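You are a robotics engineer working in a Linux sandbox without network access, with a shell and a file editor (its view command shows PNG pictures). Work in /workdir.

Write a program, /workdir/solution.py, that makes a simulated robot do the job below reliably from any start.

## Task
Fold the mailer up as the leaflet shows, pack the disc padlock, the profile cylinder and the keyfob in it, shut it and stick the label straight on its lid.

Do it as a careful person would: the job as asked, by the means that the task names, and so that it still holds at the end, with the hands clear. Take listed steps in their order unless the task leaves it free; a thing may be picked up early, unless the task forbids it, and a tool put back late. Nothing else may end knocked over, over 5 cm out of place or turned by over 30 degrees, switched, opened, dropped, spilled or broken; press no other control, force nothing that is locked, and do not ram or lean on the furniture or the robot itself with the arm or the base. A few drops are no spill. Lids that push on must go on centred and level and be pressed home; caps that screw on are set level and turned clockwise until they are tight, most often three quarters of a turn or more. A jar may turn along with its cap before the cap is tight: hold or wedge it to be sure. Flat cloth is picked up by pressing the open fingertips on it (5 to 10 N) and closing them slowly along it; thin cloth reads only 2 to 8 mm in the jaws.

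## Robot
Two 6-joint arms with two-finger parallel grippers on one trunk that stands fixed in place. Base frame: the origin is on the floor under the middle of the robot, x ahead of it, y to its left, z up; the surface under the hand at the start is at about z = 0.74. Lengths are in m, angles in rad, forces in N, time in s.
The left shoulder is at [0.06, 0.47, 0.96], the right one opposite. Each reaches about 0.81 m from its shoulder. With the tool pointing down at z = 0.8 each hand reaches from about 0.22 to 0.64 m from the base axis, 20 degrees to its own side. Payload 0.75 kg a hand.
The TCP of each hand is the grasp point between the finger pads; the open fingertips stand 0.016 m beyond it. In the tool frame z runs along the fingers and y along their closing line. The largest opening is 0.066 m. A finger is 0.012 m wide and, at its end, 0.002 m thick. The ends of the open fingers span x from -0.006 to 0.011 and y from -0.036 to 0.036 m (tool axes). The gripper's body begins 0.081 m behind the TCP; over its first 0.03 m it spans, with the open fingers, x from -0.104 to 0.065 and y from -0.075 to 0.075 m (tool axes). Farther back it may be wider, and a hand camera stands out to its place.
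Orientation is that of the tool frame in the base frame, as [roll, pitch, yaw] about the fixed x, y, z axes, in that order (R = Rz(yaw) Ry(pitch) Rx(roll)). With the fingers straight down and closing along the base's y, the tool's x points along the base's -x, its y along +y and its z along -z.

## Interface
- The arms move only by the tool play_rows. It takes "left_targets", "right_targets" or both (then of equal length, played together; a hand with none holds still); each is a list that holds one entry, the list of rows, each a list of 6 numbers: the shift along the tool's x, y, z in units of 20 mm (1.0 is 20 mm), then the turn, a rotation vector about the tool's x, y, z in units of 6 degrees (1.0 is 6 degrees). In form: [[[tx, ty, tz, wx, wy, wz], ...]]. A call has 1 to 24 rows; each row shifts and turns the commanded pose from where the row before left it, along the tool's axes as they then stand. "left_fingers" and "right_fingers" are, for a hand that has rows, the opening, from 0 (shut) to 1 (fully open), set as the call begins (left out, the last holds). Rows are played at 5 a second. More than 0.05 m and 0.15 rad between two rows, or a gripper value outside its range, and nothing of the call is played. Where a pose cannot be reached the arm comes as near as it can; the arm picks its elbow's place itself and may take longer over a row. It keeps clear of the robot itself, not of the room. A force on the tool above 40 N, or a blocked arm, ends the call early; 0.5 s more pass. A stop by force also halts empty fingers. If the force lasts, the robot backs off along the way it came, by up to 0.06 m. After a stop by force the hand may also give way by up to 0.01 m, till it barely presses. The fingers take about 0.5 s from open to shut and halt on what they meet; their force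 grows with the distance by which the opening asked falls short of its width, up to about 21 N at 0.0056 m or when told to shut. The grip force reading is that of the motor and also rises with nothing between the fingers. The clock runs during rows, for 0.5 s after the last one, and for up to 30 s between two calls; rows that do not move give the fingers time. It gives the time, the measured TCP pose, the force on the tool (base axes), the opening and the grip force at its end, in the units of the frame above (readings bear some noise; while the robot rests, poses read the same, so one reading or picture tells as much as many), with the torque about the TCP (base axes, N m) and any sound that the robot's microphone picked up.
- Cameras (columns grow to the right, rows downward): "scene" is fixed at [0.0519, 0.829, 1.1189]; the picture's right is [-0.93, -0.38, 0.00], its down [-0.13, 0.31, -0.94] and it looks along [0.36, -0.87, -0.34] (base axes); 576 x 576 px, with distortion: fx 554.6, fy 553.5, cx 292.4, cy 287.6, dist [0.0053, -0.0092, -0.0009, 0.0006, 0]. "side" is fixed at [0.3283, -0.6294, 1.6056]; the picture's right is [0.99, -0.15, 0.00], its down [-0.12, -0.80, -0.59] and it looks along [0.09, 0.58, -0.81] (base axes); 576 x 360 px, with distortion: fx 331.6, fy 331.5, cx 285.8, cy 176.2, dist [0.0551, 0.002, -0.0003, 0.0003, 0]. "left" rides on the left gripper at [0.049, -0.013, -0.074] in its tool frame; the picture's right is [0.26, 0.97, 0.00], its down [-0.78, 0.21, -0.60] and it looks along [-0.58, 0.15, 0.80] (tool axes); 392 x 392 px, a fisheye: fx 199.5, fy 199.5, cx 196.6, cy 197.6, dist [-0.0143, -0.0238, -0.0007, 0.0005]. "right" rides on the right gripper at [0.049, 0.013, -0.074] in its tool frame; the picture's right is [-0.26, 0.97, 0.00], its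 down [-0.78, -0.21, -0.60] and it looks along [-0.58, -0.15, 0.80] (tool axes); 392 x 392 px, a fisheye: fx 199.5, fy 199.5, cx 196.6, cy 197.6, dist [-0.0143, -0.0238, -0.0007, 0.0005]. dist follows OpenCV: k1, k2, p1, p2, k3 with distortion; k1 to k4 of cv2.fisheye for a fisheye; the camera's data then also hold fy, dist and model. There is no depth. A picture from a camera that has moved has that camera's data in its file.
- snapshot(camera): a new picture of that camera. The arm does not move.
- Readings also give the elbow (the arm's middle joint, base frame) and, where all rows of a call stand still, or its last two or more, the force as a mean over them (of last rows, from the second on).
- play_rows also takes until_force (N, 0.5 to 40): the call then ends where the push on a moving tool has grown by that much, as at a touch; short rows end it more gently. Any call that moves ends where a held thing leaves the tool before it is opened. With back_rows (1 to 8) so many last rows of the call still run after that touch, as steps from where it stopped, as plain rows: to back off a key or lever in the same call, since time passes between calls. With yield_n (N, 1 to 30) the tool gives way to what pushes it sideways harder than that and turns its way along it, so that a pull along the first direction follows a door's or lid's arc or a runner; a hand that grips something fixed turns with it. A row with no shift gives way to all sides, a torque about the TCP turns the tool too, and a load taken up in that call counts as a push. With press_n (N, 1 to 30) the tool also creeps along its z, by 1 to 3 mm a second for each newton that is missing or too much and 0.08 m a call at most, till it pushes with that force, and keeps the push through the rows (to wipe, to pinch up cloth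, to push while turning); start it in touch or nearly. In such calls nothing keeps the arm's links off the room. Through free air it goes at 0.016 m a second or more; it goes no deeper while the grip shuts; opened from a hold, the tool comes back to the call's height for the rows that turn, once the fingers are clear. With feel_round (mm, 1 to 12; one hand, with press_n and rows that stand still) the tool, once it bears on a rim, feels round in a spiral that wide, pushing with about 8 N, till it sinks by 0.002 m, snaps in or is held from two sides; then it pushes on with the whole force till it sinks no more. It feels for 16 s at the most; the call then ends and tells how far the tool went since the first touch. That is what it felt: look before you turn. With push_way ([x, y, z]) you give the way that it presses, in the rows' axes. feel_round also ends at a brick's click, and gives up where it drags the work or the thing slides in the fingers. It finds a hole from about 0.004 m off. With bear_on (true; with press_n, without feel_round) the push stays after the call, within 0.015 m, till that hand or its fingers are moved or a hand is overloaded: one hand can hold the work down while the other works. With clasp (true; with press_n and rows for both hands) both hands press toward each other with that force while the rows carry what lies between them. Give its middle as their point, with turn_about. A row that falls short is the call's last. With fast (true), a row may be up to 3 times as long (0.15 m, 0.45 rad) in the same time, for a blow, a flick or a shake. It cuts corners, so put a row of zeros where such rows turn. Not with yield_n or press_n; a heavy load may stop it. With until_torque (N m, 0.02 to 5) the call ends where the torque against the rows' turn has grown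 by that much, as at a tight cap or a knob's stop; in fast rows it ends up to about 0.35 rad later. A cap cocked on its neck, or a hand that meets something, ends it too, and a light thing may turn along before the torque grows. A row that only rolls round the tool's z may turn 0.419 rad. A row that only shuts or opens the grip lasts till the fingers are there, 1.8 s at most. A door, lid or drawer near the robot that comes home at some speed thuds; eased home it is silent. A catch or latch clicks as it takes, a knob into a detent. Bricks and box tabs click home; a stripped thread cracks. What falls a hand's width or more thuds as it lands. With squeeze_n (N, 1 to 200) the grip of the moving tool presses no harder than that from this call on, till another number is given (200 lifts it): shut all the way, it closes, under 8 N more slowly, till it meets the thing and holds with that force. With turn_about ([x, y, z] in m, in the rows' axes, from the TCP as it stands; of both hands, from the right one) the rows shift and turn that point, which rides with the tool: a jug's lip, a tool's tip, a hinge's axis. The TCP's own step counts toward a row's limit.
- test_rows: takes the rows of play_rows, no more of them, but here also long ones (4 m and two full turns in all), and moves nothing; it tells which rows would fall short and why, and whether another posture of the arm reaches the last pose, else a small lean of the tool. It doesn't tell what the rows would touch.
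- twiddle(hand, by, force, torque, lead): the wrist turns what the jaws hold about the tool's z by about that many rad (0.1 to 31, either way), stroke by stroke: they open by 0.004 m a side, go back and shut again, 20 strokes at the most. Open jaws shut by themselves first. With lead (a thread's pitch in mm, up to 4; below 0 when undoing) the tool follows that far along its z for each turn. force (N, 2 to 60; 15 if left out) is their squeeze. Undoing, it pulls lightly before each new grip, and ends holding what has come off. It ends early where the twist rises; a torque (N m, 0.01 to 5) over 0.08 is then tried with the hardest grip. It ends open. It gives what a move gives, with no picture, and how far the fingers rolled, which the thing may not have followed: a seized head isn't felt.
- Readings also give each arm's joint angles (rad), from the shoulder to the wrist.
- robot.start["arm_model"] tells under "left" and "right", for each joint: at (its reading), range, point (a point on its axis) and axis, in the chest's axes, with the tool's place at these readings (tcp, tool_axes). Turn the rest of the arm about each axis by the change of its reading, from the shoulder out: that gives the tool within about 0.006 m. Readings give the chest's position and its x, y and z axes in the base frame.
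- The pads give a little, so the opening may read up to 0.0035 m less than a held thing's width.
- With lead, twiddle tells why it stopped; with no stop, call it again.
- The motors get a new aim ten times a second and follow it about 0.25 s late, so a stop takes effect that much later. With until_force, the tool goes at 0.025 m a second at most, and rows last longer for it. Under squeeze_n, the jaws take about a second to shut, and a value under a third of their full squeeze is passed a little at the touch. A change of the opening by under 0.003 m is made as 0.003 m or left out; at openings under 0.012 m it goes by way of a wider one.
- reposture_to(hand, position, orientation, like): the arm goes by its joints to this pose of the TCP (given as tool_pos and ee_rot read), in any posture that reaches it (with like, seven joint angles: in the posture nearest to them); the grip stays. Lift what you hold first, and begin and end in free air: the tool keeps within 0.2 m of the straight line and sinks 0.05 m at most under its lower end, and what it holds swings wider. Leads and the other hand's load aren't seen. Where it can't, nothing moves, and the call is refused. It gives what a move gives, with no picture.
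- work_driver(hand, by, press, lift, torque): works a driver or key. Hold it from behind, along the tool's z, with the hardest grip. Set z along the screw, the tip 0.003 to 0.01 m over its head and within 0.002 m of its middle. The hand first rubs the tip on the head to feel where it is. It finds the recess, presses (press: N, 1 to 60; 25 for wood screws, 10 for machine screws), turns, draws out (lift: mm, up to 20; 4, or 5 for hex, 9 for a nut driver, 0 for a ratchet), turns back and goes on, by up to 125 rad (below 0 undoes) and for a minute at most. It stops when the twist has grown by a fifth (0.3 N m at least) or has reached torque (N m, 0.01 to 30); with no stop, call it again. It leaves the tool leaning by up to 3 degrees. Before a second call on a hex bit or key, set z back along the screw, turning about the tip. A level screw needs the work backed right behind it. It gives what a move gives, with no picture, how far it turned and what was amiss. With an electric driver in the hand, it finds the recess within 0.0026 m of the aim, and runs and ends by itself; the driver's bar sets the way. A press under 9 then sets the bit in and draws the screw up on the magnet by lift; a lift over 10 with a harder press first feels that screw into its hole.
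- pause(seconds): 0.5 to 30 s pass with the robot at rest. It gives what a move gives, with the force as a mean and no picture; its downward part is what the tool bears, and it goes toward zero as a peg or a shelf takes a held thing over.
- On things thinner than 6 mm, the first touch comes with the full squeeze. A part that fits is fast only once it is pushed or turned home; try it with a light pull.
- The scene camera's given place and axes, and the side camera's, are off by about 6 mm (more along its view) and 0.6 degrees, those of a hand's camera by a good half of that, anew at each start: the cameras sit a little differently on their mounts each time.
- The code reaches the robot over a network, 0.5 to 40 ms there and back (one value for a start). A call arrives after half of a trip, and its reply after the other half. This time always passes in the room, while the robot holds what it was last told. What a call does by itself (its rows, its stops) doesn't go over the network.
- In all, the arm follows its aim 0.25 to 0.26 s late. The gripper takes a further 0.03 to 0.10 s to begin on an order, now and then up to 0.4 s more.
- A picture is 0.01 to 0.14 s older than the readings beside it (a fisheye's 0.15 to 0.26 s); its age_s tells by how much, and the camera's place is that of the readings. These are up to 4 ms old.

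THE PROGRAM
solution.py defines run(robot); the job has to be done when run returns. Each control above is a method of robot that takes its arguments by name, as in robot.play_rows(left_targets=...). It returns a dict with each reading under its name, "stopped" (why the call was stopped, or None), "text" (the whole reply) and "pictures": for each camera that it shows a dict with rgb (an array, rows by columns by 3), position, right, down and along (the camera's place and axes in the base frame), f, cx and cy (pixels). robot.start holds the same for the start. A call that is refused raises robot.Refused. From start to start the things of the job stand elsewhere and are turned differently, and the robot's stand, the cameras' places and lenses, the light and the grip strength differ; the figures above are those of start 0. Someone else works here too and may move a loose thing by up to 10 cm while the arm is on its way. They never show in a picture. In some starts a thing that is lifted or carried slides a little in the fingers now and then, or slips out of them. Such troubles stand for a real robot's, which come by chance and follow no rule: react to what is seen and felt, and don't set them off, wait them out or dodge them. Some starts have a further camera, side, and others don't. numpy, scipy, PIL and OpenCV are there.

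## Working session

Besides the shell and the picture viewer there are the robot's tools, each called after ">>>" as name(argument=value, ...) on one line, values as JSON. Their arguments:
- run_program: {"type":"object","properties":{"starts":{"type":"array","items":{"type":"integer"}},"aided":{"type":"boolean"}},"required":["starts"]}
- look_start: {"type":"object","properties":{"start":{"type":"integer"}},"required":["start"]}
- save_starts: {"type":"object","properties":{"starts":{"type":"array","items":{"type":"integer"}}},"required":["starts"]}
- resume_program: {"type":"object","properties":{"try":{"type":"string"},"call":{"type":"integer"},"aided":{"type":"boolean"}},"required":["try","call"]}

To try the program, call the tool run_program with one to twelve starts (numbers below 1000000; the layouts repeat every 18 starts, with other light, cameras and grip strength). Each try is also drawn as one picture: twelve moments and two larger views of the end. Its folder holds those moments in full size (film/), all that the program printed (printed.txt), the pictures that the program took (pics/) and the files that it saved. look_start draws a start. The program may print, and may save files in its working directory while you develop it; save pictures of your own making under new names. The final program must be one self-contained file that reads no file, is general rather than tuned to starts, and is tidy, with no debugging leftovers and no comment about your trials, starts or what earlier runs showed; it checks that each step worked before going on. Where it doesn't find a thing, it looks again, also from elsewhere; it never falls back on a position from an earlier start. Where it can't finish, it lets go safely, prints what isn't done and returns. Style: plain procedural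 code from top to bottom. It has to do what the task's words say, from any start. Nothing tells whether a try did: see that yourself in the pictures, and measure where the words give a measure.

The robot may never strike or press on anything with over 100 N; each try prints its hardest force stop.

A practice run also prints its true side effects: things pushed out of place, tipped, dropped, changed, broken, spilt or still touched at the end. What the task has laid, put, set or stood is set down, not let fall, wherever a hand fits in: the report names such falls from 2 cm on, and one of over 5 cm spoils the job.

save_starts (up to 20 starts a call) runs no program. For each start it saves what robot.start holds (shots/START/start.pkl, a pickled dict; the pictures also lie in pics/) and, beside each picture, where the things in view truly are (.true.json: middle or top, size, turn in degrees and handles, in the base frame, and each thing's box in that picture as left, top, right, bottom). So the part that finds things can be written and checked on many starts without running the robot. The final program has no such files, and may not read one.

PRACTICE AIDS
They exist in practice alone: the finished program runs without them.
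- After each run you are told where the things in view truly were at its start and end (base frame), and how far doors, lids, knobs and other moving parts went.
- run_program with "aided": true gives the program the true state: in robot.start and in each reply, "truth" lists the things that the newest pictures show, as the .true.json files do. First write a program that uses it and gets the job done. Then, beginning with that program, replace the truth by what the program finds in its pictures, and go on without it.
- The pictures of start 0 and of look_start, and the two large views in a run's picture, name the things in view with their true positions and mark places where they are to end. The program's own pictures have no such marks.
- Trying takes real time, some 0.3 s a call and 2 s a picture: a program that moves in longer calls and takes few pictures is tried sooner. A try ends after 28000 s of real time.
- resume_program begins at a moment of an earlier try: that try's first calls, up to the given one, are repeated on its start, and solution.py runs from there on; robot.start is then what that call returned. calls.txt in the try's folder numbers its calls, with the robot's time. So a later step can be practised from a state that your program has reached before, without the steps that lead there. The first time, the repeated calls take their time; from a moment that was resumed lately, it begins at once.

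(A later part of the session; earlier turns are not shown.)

```bash
cd /workdir/src; ls -la; wc -l *.py; cat mk.sh; cat rs.sh
```

```text
total 920
drwxr-xr-x 3 agent agent   4096 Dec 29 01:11 .
drwxr-xr-x 9 agent agent   4096 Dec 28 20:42 ..
-rw-r--r-- 1 agent agent   1616 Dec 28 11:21 a_geo.py
-rw-r--r-- 1 agent agent   3475 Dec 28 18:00 b_model.py
-rw-r--r-- 1 agent agent   9554 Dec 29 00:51 c_arm.py
-rw-r--r-- 1 agent agent 217326 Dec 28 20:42 d_right.png
-rw-r--r-- 1 agent agent 521024 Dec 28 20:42 d_scene.png
-rw-r--r-- 1 agent agent  17555 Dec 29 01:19 d_see.py
-rw-r--r-- 1 agent agent   8574 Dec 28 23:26 e_act.py
-rw-r--r-- 1 agent agent  12640 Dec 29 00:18 f_fold.py
-rw-r--r-- 1 agent agent   2832 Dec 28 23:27 fake.py
-rw-r--r-- 1 agent agent  10355 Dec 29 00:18 g_items.py
-rw-r--r-- 1 agent agent   4344 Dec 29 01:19 h_shut.py
-rw-r--r-- 1 agent agent   6477 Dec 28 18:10 i_label.py
-rw-r--r-- 1 agent agent   2684 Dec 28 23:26 j_main.py
-rwxr-xr-x 1 agent agent    163 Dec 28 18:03 mk.sh
drwxr-xr-x 2 agent agent   4096 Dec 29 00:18 old
-rwxr-xr-x 1 agent agent    324 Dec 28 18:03 rs.sh
-rw-r--r-- 1 agent agent   2288 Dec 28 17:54 x16.py
-rw-r--r-- 1 agent agent    942 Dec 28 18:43 x17.py
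-rw-r--r-- 1 agent agent     20 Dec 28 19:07 x18.py
-rw-r--r-- 1 agent agent    130 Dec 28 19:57 x19.py
-rw-r--r-- 1 agent agent    972 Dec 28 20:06 x20.py
-rw-r--r-- 1 agent agent   1007 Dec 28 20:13 x21.py
-rw-r--r-- 1 agent agent   1293 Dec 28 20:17 x22.py
-rw-r--r-- 1 agent agent   2116 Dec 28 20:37 x23.py
-rw-r--r-- 1 agent agent    884 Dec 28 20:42 x24.py
-rw-r--r-- 1 agent agent    896 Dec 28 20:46 x25.py
-rw-r--r-- 1 agent agent   2763 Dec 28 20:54 x26.py
-rw-r--r-- 1 agent agent   1068 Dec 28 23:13 x27.py
-rw-r--r-- 1 agent agent     10 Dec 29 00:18 x28.py
-rw-r--r-- 1 agent agent    218 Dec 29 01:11 x29.py
-rw-r--r-- 1 agent agent   9968 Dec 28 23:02 z_dbg.py
    74 a_geo.py
    78 b_model.py
   225 c_arm.py
   335 d_see.py
   183 e_act.py
   297 f_fold.py
    44 fake.py
   212 g_items.py
    96 h_shut.py
   132 i_label.py
    59 j_main.py
    39 x16.py
    16 x17.py
     1 x18.py
     6 x19.py
    18 x20.py
    19 x21.py
    25 x22.py
    43 x23.py
    18 x24.py
    18 x25.py
    56 x26.py
    22 x27.py
     1 x28.py
     4 x29.py
   166 z_dbg.py
  2187 total
#!/bin/bash
cd /workdir/src; cat a_geo.py b_model.py c_arm.py d_see.py z_dbg.py e_act.py f_fold.py g_items.py h_shut.py i_label.py j_main.py "$@" > ../solution.py
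#!/bin/bash
# rs.sh RUN TAG [xN.py] : build a program that resumes from a checkpoint
cd /workdir/src; d=$(ls -d ../runs/$1*|head -1); ./mk.sh $3
echo "CK = '$(base64 -w0 $d/ck_$2.pkl)'; FIRST = '$2'" >> ../solution.py
python3 -c "import pickle;print('try','$(basename $d)','call',pickle.load(open('$d/ck_$2.pkl','rb'))[0])"
```

```bash
cd /workdir/src; cat h_shut.py; cat j_main.py
```

```text
# ---------------------------------------------------------------- shutting

def hold_tuck(hand, lid, tuck):
    """Pinch the corner of the tuck flap, and bring the lid and the flap to these angles by it."""
    s, found = SIDE[hand], (angle('lid'), angle('tuck'))
    flip, first, last = (s, 78, 72) if sum(found) > 70 else (-s, 65, 65)
    path = steer('tuck', 295, s * 60, flip, ('lid', 'tuck'), [(s * first, *found), (s * last, min(lid, found[0]), tuck), (s * last, lid, tuck)])
    if not take_card(hand, path[0], -1, 0.055):
        return False
    go({hand: path + [(path[-1], -UP * 5)]})
    expect('lid', lid + 3, 3)
    expect('tuck', tuck * 0.95, 3)
    return True


def fold_wing(hand):
    name, path = hand + ' wing', []
    for degrees, back in between([(min(-20, angle(name) - 20), 0), (70, 10), (161, 40)], 12):
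        R = facing(hand, 90, back, 62)
        push = panel_frames({'lid': 0, name: degrees})[name][:3, 2]
        path.append(placed(R, on_panel(name, {'lid': 0, name: degrees}, 196, SIDE[hand] * 137, -1.5), leading(R, push)))
    if not hold_tuck(OTHER[hand], 0, 0):
        return
    travel(hand, drawn_back(path[0], 0.06), -1)
    go({hand: [drawn_back(path[0], 0.03), path[0]]}, {hand: 0})
    go({hand: path})
    insist(hand, path[-1], 0.008)
    wait(8)
    go({hand: path[::-1][:9] + [drawn_back(path[-9], 0.07)]})
    release(OTHER[hand], 0.04)
    expect(name, 95, 4)


def corner_grip(lid, tuck, opening, back):
    """The left hand's pose with one fingertip on the lid and one on the tuck flap, their crease between them (mm, degrees)."""
    frames, slope = panel_frames({'lid': lid, 'tuck': tuck}), lid + angle('back') - 90 - back
    behind, before = np.tan(np.radians([slope, 180 - slope - tuck]))
    corner = apply(frames['tuck'], np.array([248.3, 0, 0]) * MM) + unit(-frames['lid'][:3, 2] - frames['tuck'][:3, 2]) * 0.0026
    depth = opening / (behind + before)
    return placed(facing('left', 90, back, 8), corner + box()[:3, :3] @ rot('y', -back) @ [depth * behind - opening / 2, 0, -depth] * MM)


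def tuck_in():
    """The right hand bends the tuck flap over; the left takes it over by the corner, steers it in behind the front wall
    and pushes the lid home with the finger that lies on it."""
    if not hold_tuck('right', np.clip(angle('lid') - 8, 22, 40), 98):
        return
    look('left', 0, 190, 215)
    check('tuck') #dbg
    lid = angle('lid')
    T = corner_grip(lid, 95, 58, lid - 42)
    travel('left', drawn_back(T, 0.06))
    go({'left': [drawn_back(T, 0.02), T]}, {'left': OPENING}, step=0.01)
    go({'left': T}, {'left': 0.061}, rest=1)
    tell('taken') #dbg
    release('right', 0.009)
    go({'right': nudge(drawn_back(aim('right'), 0.03), UP * 0.08)})
    tell('alone') #dbg
    for stage in between([(lid, 99, 56, lid - 40), (lid, 116, 45, lid - 32), (66, 116, 45, 32), (78, 113, 45, 8)], 6):
        go({'left': corner_grip(*stage)}, {'left': stage[2] * MM}, step=0.006)
        if 52 < stage[0] < 68: tell('%d' % stage[0], ('scene',)) #dbg
    path = []
    for degrees, back in between([(80, 2), (85, -8), (92, -10)], 4):
        R = facing('left', 90, back, 8)
        path.append(placed(R, on_panel('lid', {'lid': degrees}, 200, 0, -1.5), finger_towards(R, box()[:3, 0], OPENING)))
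    go({'left': path[0]}, {'left': OPENING}, step=0.004)
    go({'left': path + [(path[-1], -UP * 12)]}, step=0.008, rest=1)
    tell('home') #dbg
    go({'left': [path[-1], nudge(path[-1], UP * 0.08)]})
    expect('lid', 91, 2)
    expect('tuck', 89, 0)


def press_lid(x, y, force, opening):
    T = placed(facing('left', 0, 0, 0), spot('left', x, y, 68))
    go({'left': nudge(T, UP * 0.012)}, {'left': opening})
    go({'left': [T, (T, -UP * force)]}, step=0.004, rest=1)
    go({'left': [T, nudge(T, UP * 0.012)]})


def shut_lid():
    sprung = [{'lid': lid, 'tuck': tuck} for lid, tuck in ((5, 5), (15, 55), (38, 60), (50, 60), (75, 100))]
    for force in (14, 18, 22, 26, 30):
        if angle('lid') < 60:
            tuck_in()
        else:
            travel('left', placed(facing('left', 0, 0, 0), spot('left', -35, 0, 125)))
            press_lid(-35, 0, force, OPENING)
        look('left', -20, 170, 160, 'lid', sprung)
        check('lid') #dbg
        if angle('lid') > 87:
            return True
        look('right', -20, 170, 160)
    return False


# ---------------------------------------------------------------- the job

def slide_forward():
    """Make room in front of the blank; turn it away from the feeder where that stands close."""
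    label = find_label()
    x, y, _ = apply(label, [-LABEL[0] / 2, LABEL[1] / 2, 0]) if label is not None else (0, 0, 0)
    return slide_to((0.39, 0.095, -0.09) if x < 0.425 and y > -0.265 else (0.39, 0.085, 0), (-25, 178), 0, -25)


STEPS = [
    ('finding the blank', calibrate),
    ('clearing room to fold', clear_room),
    ('squaring the blank up', slide_to, (0.305, 0.05, 0), (95, 135), 10, 110),
    ('raising the back wall', fold, raise_back_wall, 'left', 'back', 74),
    ('sliding the blank forward', slide_forward),
    ('folding the left back ear', fold, fold_back_ear, 'left', 'left back ear', 78),
    ('folding the right back ear', fold, fold_back_ear, 'right', 'right back ear', 78),
    ('raising the front wall', fold, raise_front_wall, 'left', 'front', 74),
    ('folding the left front ear', fold, fold_front_ear, 'left', 'left front ear', 78),
    ('folding the right front ear', fold, fold_front_ear, 'right', 'right front ear', 78),
    ('lifting the left side', fold, start_side, 'left', 'left outer wall', 29),
    ('rolling the left side in', lock_side, 'left'),
    ('lifting the right side', fold, start_side, 'right', 'right outer wall', 29),
    ('rolling the right side in', lock_side, 'right'),
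    ('packing the profile cylinder', move_item, 'profile cylinder', pack, in_mailer),
    ('packing the keyfob', move_item, 'keyfob', pack, in_mailer),
    ('packing the disc padlock', move_item, 'disc padlock', pack, in_mailer),
    ('folding the right wing', fold, fold_wing, 'right', 'right wing', 88),
    ('folding the left wing', fold, fold_wing, 'left', 'left wing', 88),
    ('shutting the lid', shut_lid),
    ('sticking the label on', stick_label),
]


def clear_hands():
    for hand in HANDS:
        go({hand: where(hand)}, {hand: min(OPENING, width(hand) + 0.02)}, rest=2, squeeze_n=200)
        withdraw(hand)


def run(robot):
    begin(robot)
    first = restore() #dbg
    for number, (what, step, *arguments) in enumerate(STEPS):
        if number < first: continue #dbg
        if number >= globals().get('LAST', 99): break #dbg
        mark(str(number)) #dbg
        try:
            trouble = None if step(*arguments) else 'it did not work'
        except (RuntimeError, robot.Refused) as error:
            trouble = error
        if trouble:
            print('Stopped at %s: %s. Not done: %s.' % (what, trouble, ', '.join(later[0] for later in STEPS[number:])))
            break
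    dump() #dbg
    clear_hands()
    summary() #dbg
```

```bash
cd /workdir/src; cat a_geo.py b_model.py c_arm.py
```

```text
import numpy as np
import cv2
from scipy.spatial.transform import Rotation

HANDS = ('left', 'right')
SIDE = {'left': 1, 'right': -1}
OTHER = {'left': 'right', 'right': 'left'}
TABLE = 0.74
CARD = 0.003
MM = 0.001
UP = np.array([0.0, 0.0, 1.0])
S = {}


# ---------------------------------------------------------------- geometry

def turn(vector):
    return cv2.Rodrigues(np.asarray(vector, float))[0]


def rot(axis, degrees):
    return turn(np.radians(degrees) * np.eye(3)['xyz'.index(axis)])


def rotvec(R):
    return Rotation.from_matrix(R).as_rotvec()


def pose(p, R=np.eye(3)):
    T = np.eye(4)
    T[:3, :3], T[:3, 3] = R, p
    return T


def inv(T):
    return pose(-T[:3, :3].T @ T[:3, 3], T[:3, :3].T)


def apply(T, points):
    return np.asarray(points) @ T[:3, :3].T + T[:3, 3]


def gap(A, B):
    """Shift and turn from pose A to pose B, in base axes."""
    return np.r_[B[:3, 3] - A[:3, 3], rotvec(B[:3, :3] @ A[:3, :3].T)]


def nudge(T, step):
    step = np.r_[step, np.zeros(6 - len(step))]
    return pose(T[:3, 3] + step[:3], turn(step[3:]) @ T[:3, :3])


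def blend(A, B, t):
    return nudge(A, t * gap(A, B))


def unit(v):
    return v / (np.linalg.norm(v, axis=-1, keepdims=True) + 1e-12)


def nearest_rotation(M):
    u, _, v = np.linalg.svd(M)
    return u @ v


def inside(polygon, points):
    hit = np.zeros(points.shape[:-1], bool)
    x, y = points[..., 0], points[..., 1]
    for a, b in zip(polygon, np.roll(polygon, -1, 0)):
        if a[1] != b[1]:
            hit ^= ((a[1] > y) != (b[1] > y)) & (x < a[0] + (y - a[1]) * (b[0] - a[0]) / (b[1] - a[1]))
    return hit


# ---------------------------------------------------------------- the mailer
# Its frame lies under the middle of the base, x towards the lid, y to the left. Outlines are in mm on the flat blank.

def mirror_x(points):
    return [(-x, y) for x, y in points[::-1]]


def mirror_y(points):
    return [(x, -y) for x, y in points[::-1]]


def make_panels():
    """name: (parent, point on the crease, axis of the crease, outline)"""
    ear = [(65, 100), (127, 100), (124.4, 133.8), (110.7, 158.4), (68.5, 158.4), (65, 155)]
    wing = [(131.5, 92), (243, 92), (222, 150.6), (183, 150.6), (165.5, 139.7), (149, 126), (137.3, 110.5)]
    tuck = [(309.6, 70), (306.3, 78.3), (300.5, 84.7), (290, 88), (248.3, 88)]
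    front = [(-61.5, 100), (-128.5, 100), (-128.5, 12), (-120, 8)]
    panels = {
        'base': (None, (0, 0), (0, 0), [(-61.5, -103.2), (61.5, -103.2), (61.5, 103.2), (-61.5, 103.2)]),
        'back': ('base', (61.5, 0), (0, -1), [(61.5, -100), (128.6, -100), (128.6, 100), (61.5, 100)]),
        'front': ('base', (-61.5, 0), (0, 1), front + [(-117.5, 0)] + mirror_y(front)),
        'lid': ('back', (128.6, 0), (0, -1), [(128.6, -92), (248.3, -92), (248.3, 92), (128.6, 92)]),
        'tuck': ('lid', (248.3, 0), (0, -1), tuck + mirror_y(tuck)),
    }
    for side, s in SIDE.items():
        for name, parent, y, outline in (
                ('outer wall', 'base', 103.2, [(-62.6, 103.2), (62.6, 103.2), (62.6, 172), (-62.6, 172)]),
                ('wall top', side + ' outer wall', 170.2, [(-58.4, 170.2), (58.4, 170.2), (58.4, 177), (-58.4, 177)]),
                ('inner wall', side + ' wall top', 177, [(-58.4, 177), (58.4, 177), (55.4, 243), (-55.4, 243)]),
                ('back ear', 'back', 100, ear), ('front ear', 'front', 100, mirror_x(ear)), ('wing', 'lid', 92, wing)):
            panels[side + ' ' + name] = (parent, (0, s * y), (s, 0), outline if s > 0 else mirror_y(outline))
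    return {n: (parent, np.r_[point, 0] * MM, np.r_[axis, 0.0], np.array(outline) * MM)
            for n, (parent, point, axis, outline) in panels.items()}


PANELS = make_panels()
NAMES = list(PANELS)
SLOTS = np.array([(x, y) for x in (-32.3, 32.3) for y in (-97.5, 97.5)]) * MM

# What is estimated: per arm six joint offsets and a shift of its foot, the mailer's x, y and yaw, and its fold angles.
OFFSETS = {'left': slice(0, 6), 'right': slice(9, 15)}
FOOT = {'left': slice(6, 9), 'right': slice(15, 18)}
PLACE = slice(18, 21)
FOLD = {name: 21 + i for i, name in enumerate(NAMES)}


def box():
    x, y, yaw = S['x'][PLACE]
    return pose([x, y, TABLE], turn(yaw * UP))


def angle(name):
    return float(np.degrees(S['x'][FOLD[name]]))


def panel_frames(changed={}):
    """For each panel, the pose that takes points of the flat blank's middle plane to the base frame."""
    frames = {}
    for name, (parent, point, axis, _) in PANELS.items():
        R = turn(np.radians(changed.get(name, angle(name))) * axis)
        frames[name] = frames[parent] @ pose(point - R @ point, R) if parent else box() @ pose(UP * CARD / 2)
    return frames


def believe(index, value, spread):
    S['x'][index] = value
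    S['P'][index, :] = S['P'][:, index] = 0
    S['P'][index, index] = np.diag(np.square(spread)) if np.ndim(spread) else spread ** 2


def expect(name, degrees, spread):
    believe(FOLD[name], np.radians(degrees), np.radians(spread))


def may_have_slid(distance):
    S['P'][PLACE, PLACE] += np.diag([distance, distance, distance / 0.12]) ** 2


# ---------------------------------------------------------------- the arms
# The joints are soft, so each command is set ahead of the aim by what friction, weight and a wanted push take up.

USED = [0, 1, 3, 4, 5, 6]
RUB = np.array([2.4, 3.0, 3.0, 2.3, 3.8, 3.0]) / 1000
RUB_PER_LOAD = np.array([0, 1.25, 1.1, 2.5, 0, 0]) / 1000
SAG = np.array([0, 2.05, 2.0, 9.2, 4.5, 5.0]) / 1000
STIFFNESS = np.array([43, 265, 227, 78, 37, 10.4])
DOWN = np.diag([-1.0, 1.0, -1.0])
TIP = np.array([4, 0, 16]) * MM
OPENING = 0.066
NO_FORCE = np.zeros(3)


def learn_arm(model):
    shoulder_height = UP * S['now']['chest position'][2]
    return {'at': np.array(model['at'])[USED], 'range': np.array(model['range'])[USED],
            'point': np.array(model['point'])[USED] + shoulder_height, 'axis': unit(np.array(model['axis'])[USED]),
            'tool': pose(model['tcp'] + shoulder_height, nearest_rotation(np.array(model['tool_axes']).T))}


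def forward(hand, q):
    """Tool pose, its Jacobian and the joints' places."""
    arm, T, points, axes = S['arm'][hand], np.eye(4), [], []
    for point, axis, change in zip(arm['point'], arm['axis'], q - arm['at']):
        points.append(apply(T, point))
        axes.append(T[:3, :3] @ axis)
        R = turn(axis * change)
        T = T @ pose(point - R @ point, R)
    T, points, axes = T @ arm['tool'], np.array(points), np.array(axes)
    return T, np.r_[np.cross(axes, T[:3, 3] - points).T, axes.T], points


def inverse(hand, T, q):
    """Joint angles near q for the pose T, and by how much they miss it."""
    limits = S['arm'][hand]['range']
    for _ in range(40):
        A, J, _ = forward(hand, q)
        miss = gap(A, T)
        if np.abs(miss).max() < 2e-5:
            break
        step = np.linalg.solve(J.T @ J + 1e-5 * np.eye(6), J.T @ miss)
        q = np.clip(q + step * min(1, 0.4 / np.abs(step).max()), limits[:, 0], limits[:, 1])
    return q, np.linalg.norm(miss[:3]) + 0.1 * np.linalg.norm(miss[3:])


def weight_torques(hand, q):
    T, J, points = forward(hand, q)
    torques = np.zeros(6)
    for centre, count, weight in ((points[2], 2, 7.85), (points[4], 4, 6.87), (apply(T, [-0.01, 0, -0.1]), 6, 8.83)):
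        torques[:count] += weight * np.cross(J[3:, :count].T, centre - points[:count]) @ UP * -1
    return torques


def reading(hand):
    return pose(S['now'][hand + '_tool_pos'], Rotation.from_euler('xyz', S['now'][hand + '_ee_rot']).as_matrix())


def read_joints(hand):
    return inverse(hand, reading(hand), np.array(S['now'][hand + '_joint angles'])[USED])[0]


def width(hand):
    return S['now'][hand + '_gripper_width']


def true_pose(hand, q):
    return nudge(forward(hand, q + S['x'][OFFSETS[hand]])[0], S['x'][FOOT[hand]])


def true_joints(hand, T, q):
    offsets = S['x'][OFFSETS[hand]]
    q, miss = inverse(hand, nudge(T, -S['x'][FOOT[hand]]), q + offsets)
    return q - offsets, miss


def where(hand):
    return true_pose(hand, read_joints(hand))


def aim(hand):
    return true_pose(hand, S['q'][hand])


def take_over(hand, commanded=None):
    """Go on from where the hand stands, with its command at this pose; after a stop, at one that just holds it there."""
    q = S['q'][hand] = read_joints(hand)
    torques = weight_torques(hand, q)
    commanded = forward(hand, q - SAG * torques)[0] if commanded is None else commanded
    lead = inverse(hand, commanded, q)[0] + SAG * torques - q
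    S['commanded'][hand], S['force'][hand] = commanded, NO_FORCE
    S['way'][hand] = np.clip(lead / (RUB + RUB_PER_LOAD * abs(torques)), -1, 1)


def repose(hand, q, halvings=2):
    """Go to a posture by the joints, in shorter moves where it is refused; False where the robot stopped short."""
    T = forward(hand, q)[0]
    trace('repose', hand, q) #dbg
    try:
        S['now'] = S['robot'].reposture_to(hand=hand, position=T[:3, 3].tolist(), like=np.insert(q, 2, 0).tolist(),
                                           orientation=Rotation.from_matrix(T[:3, :3]).as_euler('xyz').tolist())
    except S['robot'].Refused:
        import sys; note('refused', hand, q, sys.exc_info()[1]) #dbg
        return halvings > 0 and all(repose(hand, stop, halvings - 1) for stop in ((S['q'][hand] + q) / 2, q))
    trace('played') #dbg
    take_over(hand, None if S['now']['stopped'] else T)
    return not S['now']['stopped']


def posture(hand, T, bend=1):
    """Joint angles for a pose, with the wrist bent down (1) or up (-1)."""
    found = []
    for twist in (-2, 0, 2):
        for roll in (-2, 0, 2):
            q, miss = true_joints(hand, T, np.array([0.6, 0.5, 1.7, twist, 0.8 * bend, roll]))
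            found.append((round(miss, 3), q[4] * bend < 0, tuple(q)))
    return np.array(min(found)[2])


def column(hand, q):
    """Postures that lead from this one up, till the hand is clear of the standing lid; drawn in where the arm is too short."""
    T, _, points = forward(hand, q)
    rise, postures, inward = max(0, 1.29 - points[4][2]), [q], unit((points[1] - points[4]) * [1, 1, 0])
    for height in np.linspace(0, rise, int(rise / 0.13) + 2)[1:]:
        for distance in np.arange(0, 0.2, 0.02):
            q, miss = inverse(hand, nudge(T, UP * height + inward * distance), postures[-1])
            if miss < 0.001 and q[2] > 0.5:
                postures.append(q)
                break
    return postures


def withdraw(hand):
    for q in column(hand, S['q'][hand])[1:]:
        repose(hand, q)


def travel(hand, T, bend=1):
    """Go to a pose in free air by the joints; longer ways lead up, across and down."""
    postures = column(hand, posture(hand, T, bend))
    if abs(postures[0] - S['q'][hand]).max() < 0.3 and repose(hand, postures[0]):
        return
    for _ in range(2):
        withdraw(hand)
        if all(repose(hand, q) for q in postures[::-1]):
            return
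    raise RuntimeError('the way of the %s arm is blocked' % hand)


def stand_by(hand):
    travel(hand, pose([0.36, SIDE[hand] * 0.3, 1.0], DOWN))


def subdivide(paths, step, turn_step):
    """Cut the hands' paths of (pose, force) into equally many steps."""
    count = max(len(path) for path in paths.values())
    paths = {hand: path + path[-1:] * (count - len(path)) for hand, path in paths.items()}
    fine = {hand: [] for hand in paths}
    for k in range(1, count):
        pairs = {hand: (*path[k - 1], *path[k]) for hand, path in paths.items()}
        changes = [np.r_[gap(A, B), g - f].reshape(3, 3) for A, f, B, g in pairs.values()]
        n = max(1, int(np.ceil((np.linalg.norm(changes, axis=2) / [step, turn_step, 2.5]).max())))
        for hand, (A, f, B, g) in pairs.items():
            fine[hand] += [(blend(A, B, t), f + t * (g - f)) for t in np.arange(1, n + 1) / n]
    return fine


def row(A, B):
    D = inv(A) @ B
    return np.r_[D[:3, 3] / 0.02, np.degrees(rotvec(D[:3, :3])) / 6].tolist()


def command_for(hand, T, force):
    """The next command on the hand's way, for it to be at T and push with that force at its fingertips."""
    q, miss = true_joints(hand, T, S['q'][hand])
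    trace('reach', hand, T, q, miss) #dbg
    torques, J = weight_torques(hand, q), forward(hand, q + S['x'][OFFSETS[hand]])[1]
    S['way'][hand] = np.clip(S['way'][hand] + (q - S['q'][hand]) / 0.001, -1, 1)
    S['q'][hand], S['force'][hand] = q, force
    push = J.T @ np.r_[force, np.cross(T[:3, :3] @ TIP, force)] / STIFFNESS
    return forward(hand, q + S['way'][hand] * (RUB + RUB_PER_LOAD * abs(torques)) - SAG * torques + push)[0]


def go(paths, fingers={}, step=0.03, rest=0, **options):
    """Move the hands along their paths of true poses, or of (pose, force); False where the robot stopped short."""
    paths = {hand: [(aim(hand), S['force'][hand])] + [point if isinstance(point, tuple) else (point, NO_FORCE)
                                                      for point in (path if isinstance(path, list) else [path])]
             for hand, path in paths.items()}
    commands = {hand: [(T, NO_FORCE) for T in [S['commanded'][hand]] + [command_for(hand, *point) for point in path]]
                for hand, path in subdivide(paths, step, 0.11).items()}
    commands = {hand: [S['commanded'][hand]] + [T for T, _ in path + path[-1:] * rest]
                for hand, path in subdivide(commands, 0.049, 0.148).items()}
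    for first in range(0, len(next(iter(commands.values()))) - 1, 24):
        arguments = dict(options)
        for hand, path in commands.items():
            part = path[first:first + 25]
            arguments[hand + '_targets'] = [[row(A, B) for A, B in zip(part, part[1:])]]
            S['commanded'][hand] = part[-1]
            if hand in fingers:
                arguments[hand + '_fingers'] = float(np.clip(fingers[hand] / OPENING, 0, 1))
        S['now'] = S['robot'].play_rows(**arguments)
        S['clicks'] += S['now']['text'].count('click')
        trace('played') #dbg
        if S['now']['stopped'] or 'out of reach' in S['now']['text']:
            for hand in HANDS:
                take_over(hand)
            return False
    return True


def facing(hand, heading=0, back=0, out=0):
    """Fingers down, the camera looking to the lid (heading 0) or across the mailer (90), the wrist leant back and out."""
    s = SIDE[hand]
    return box()[:3, :3] @ rot('x', -s * out) @ rot('y', -back) @ rot('z', -s * heading) @ DOWN


def spot(hand, x, y, z):
    """A point in mm in the mailer's frame, y counted towards that hand's side."""
    return apply(box(), np.array([x, SIDE[hand] * y, z]) * MM)


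def placed(R, target, point=TIP):
    return pose(target - R @ point, R)
```

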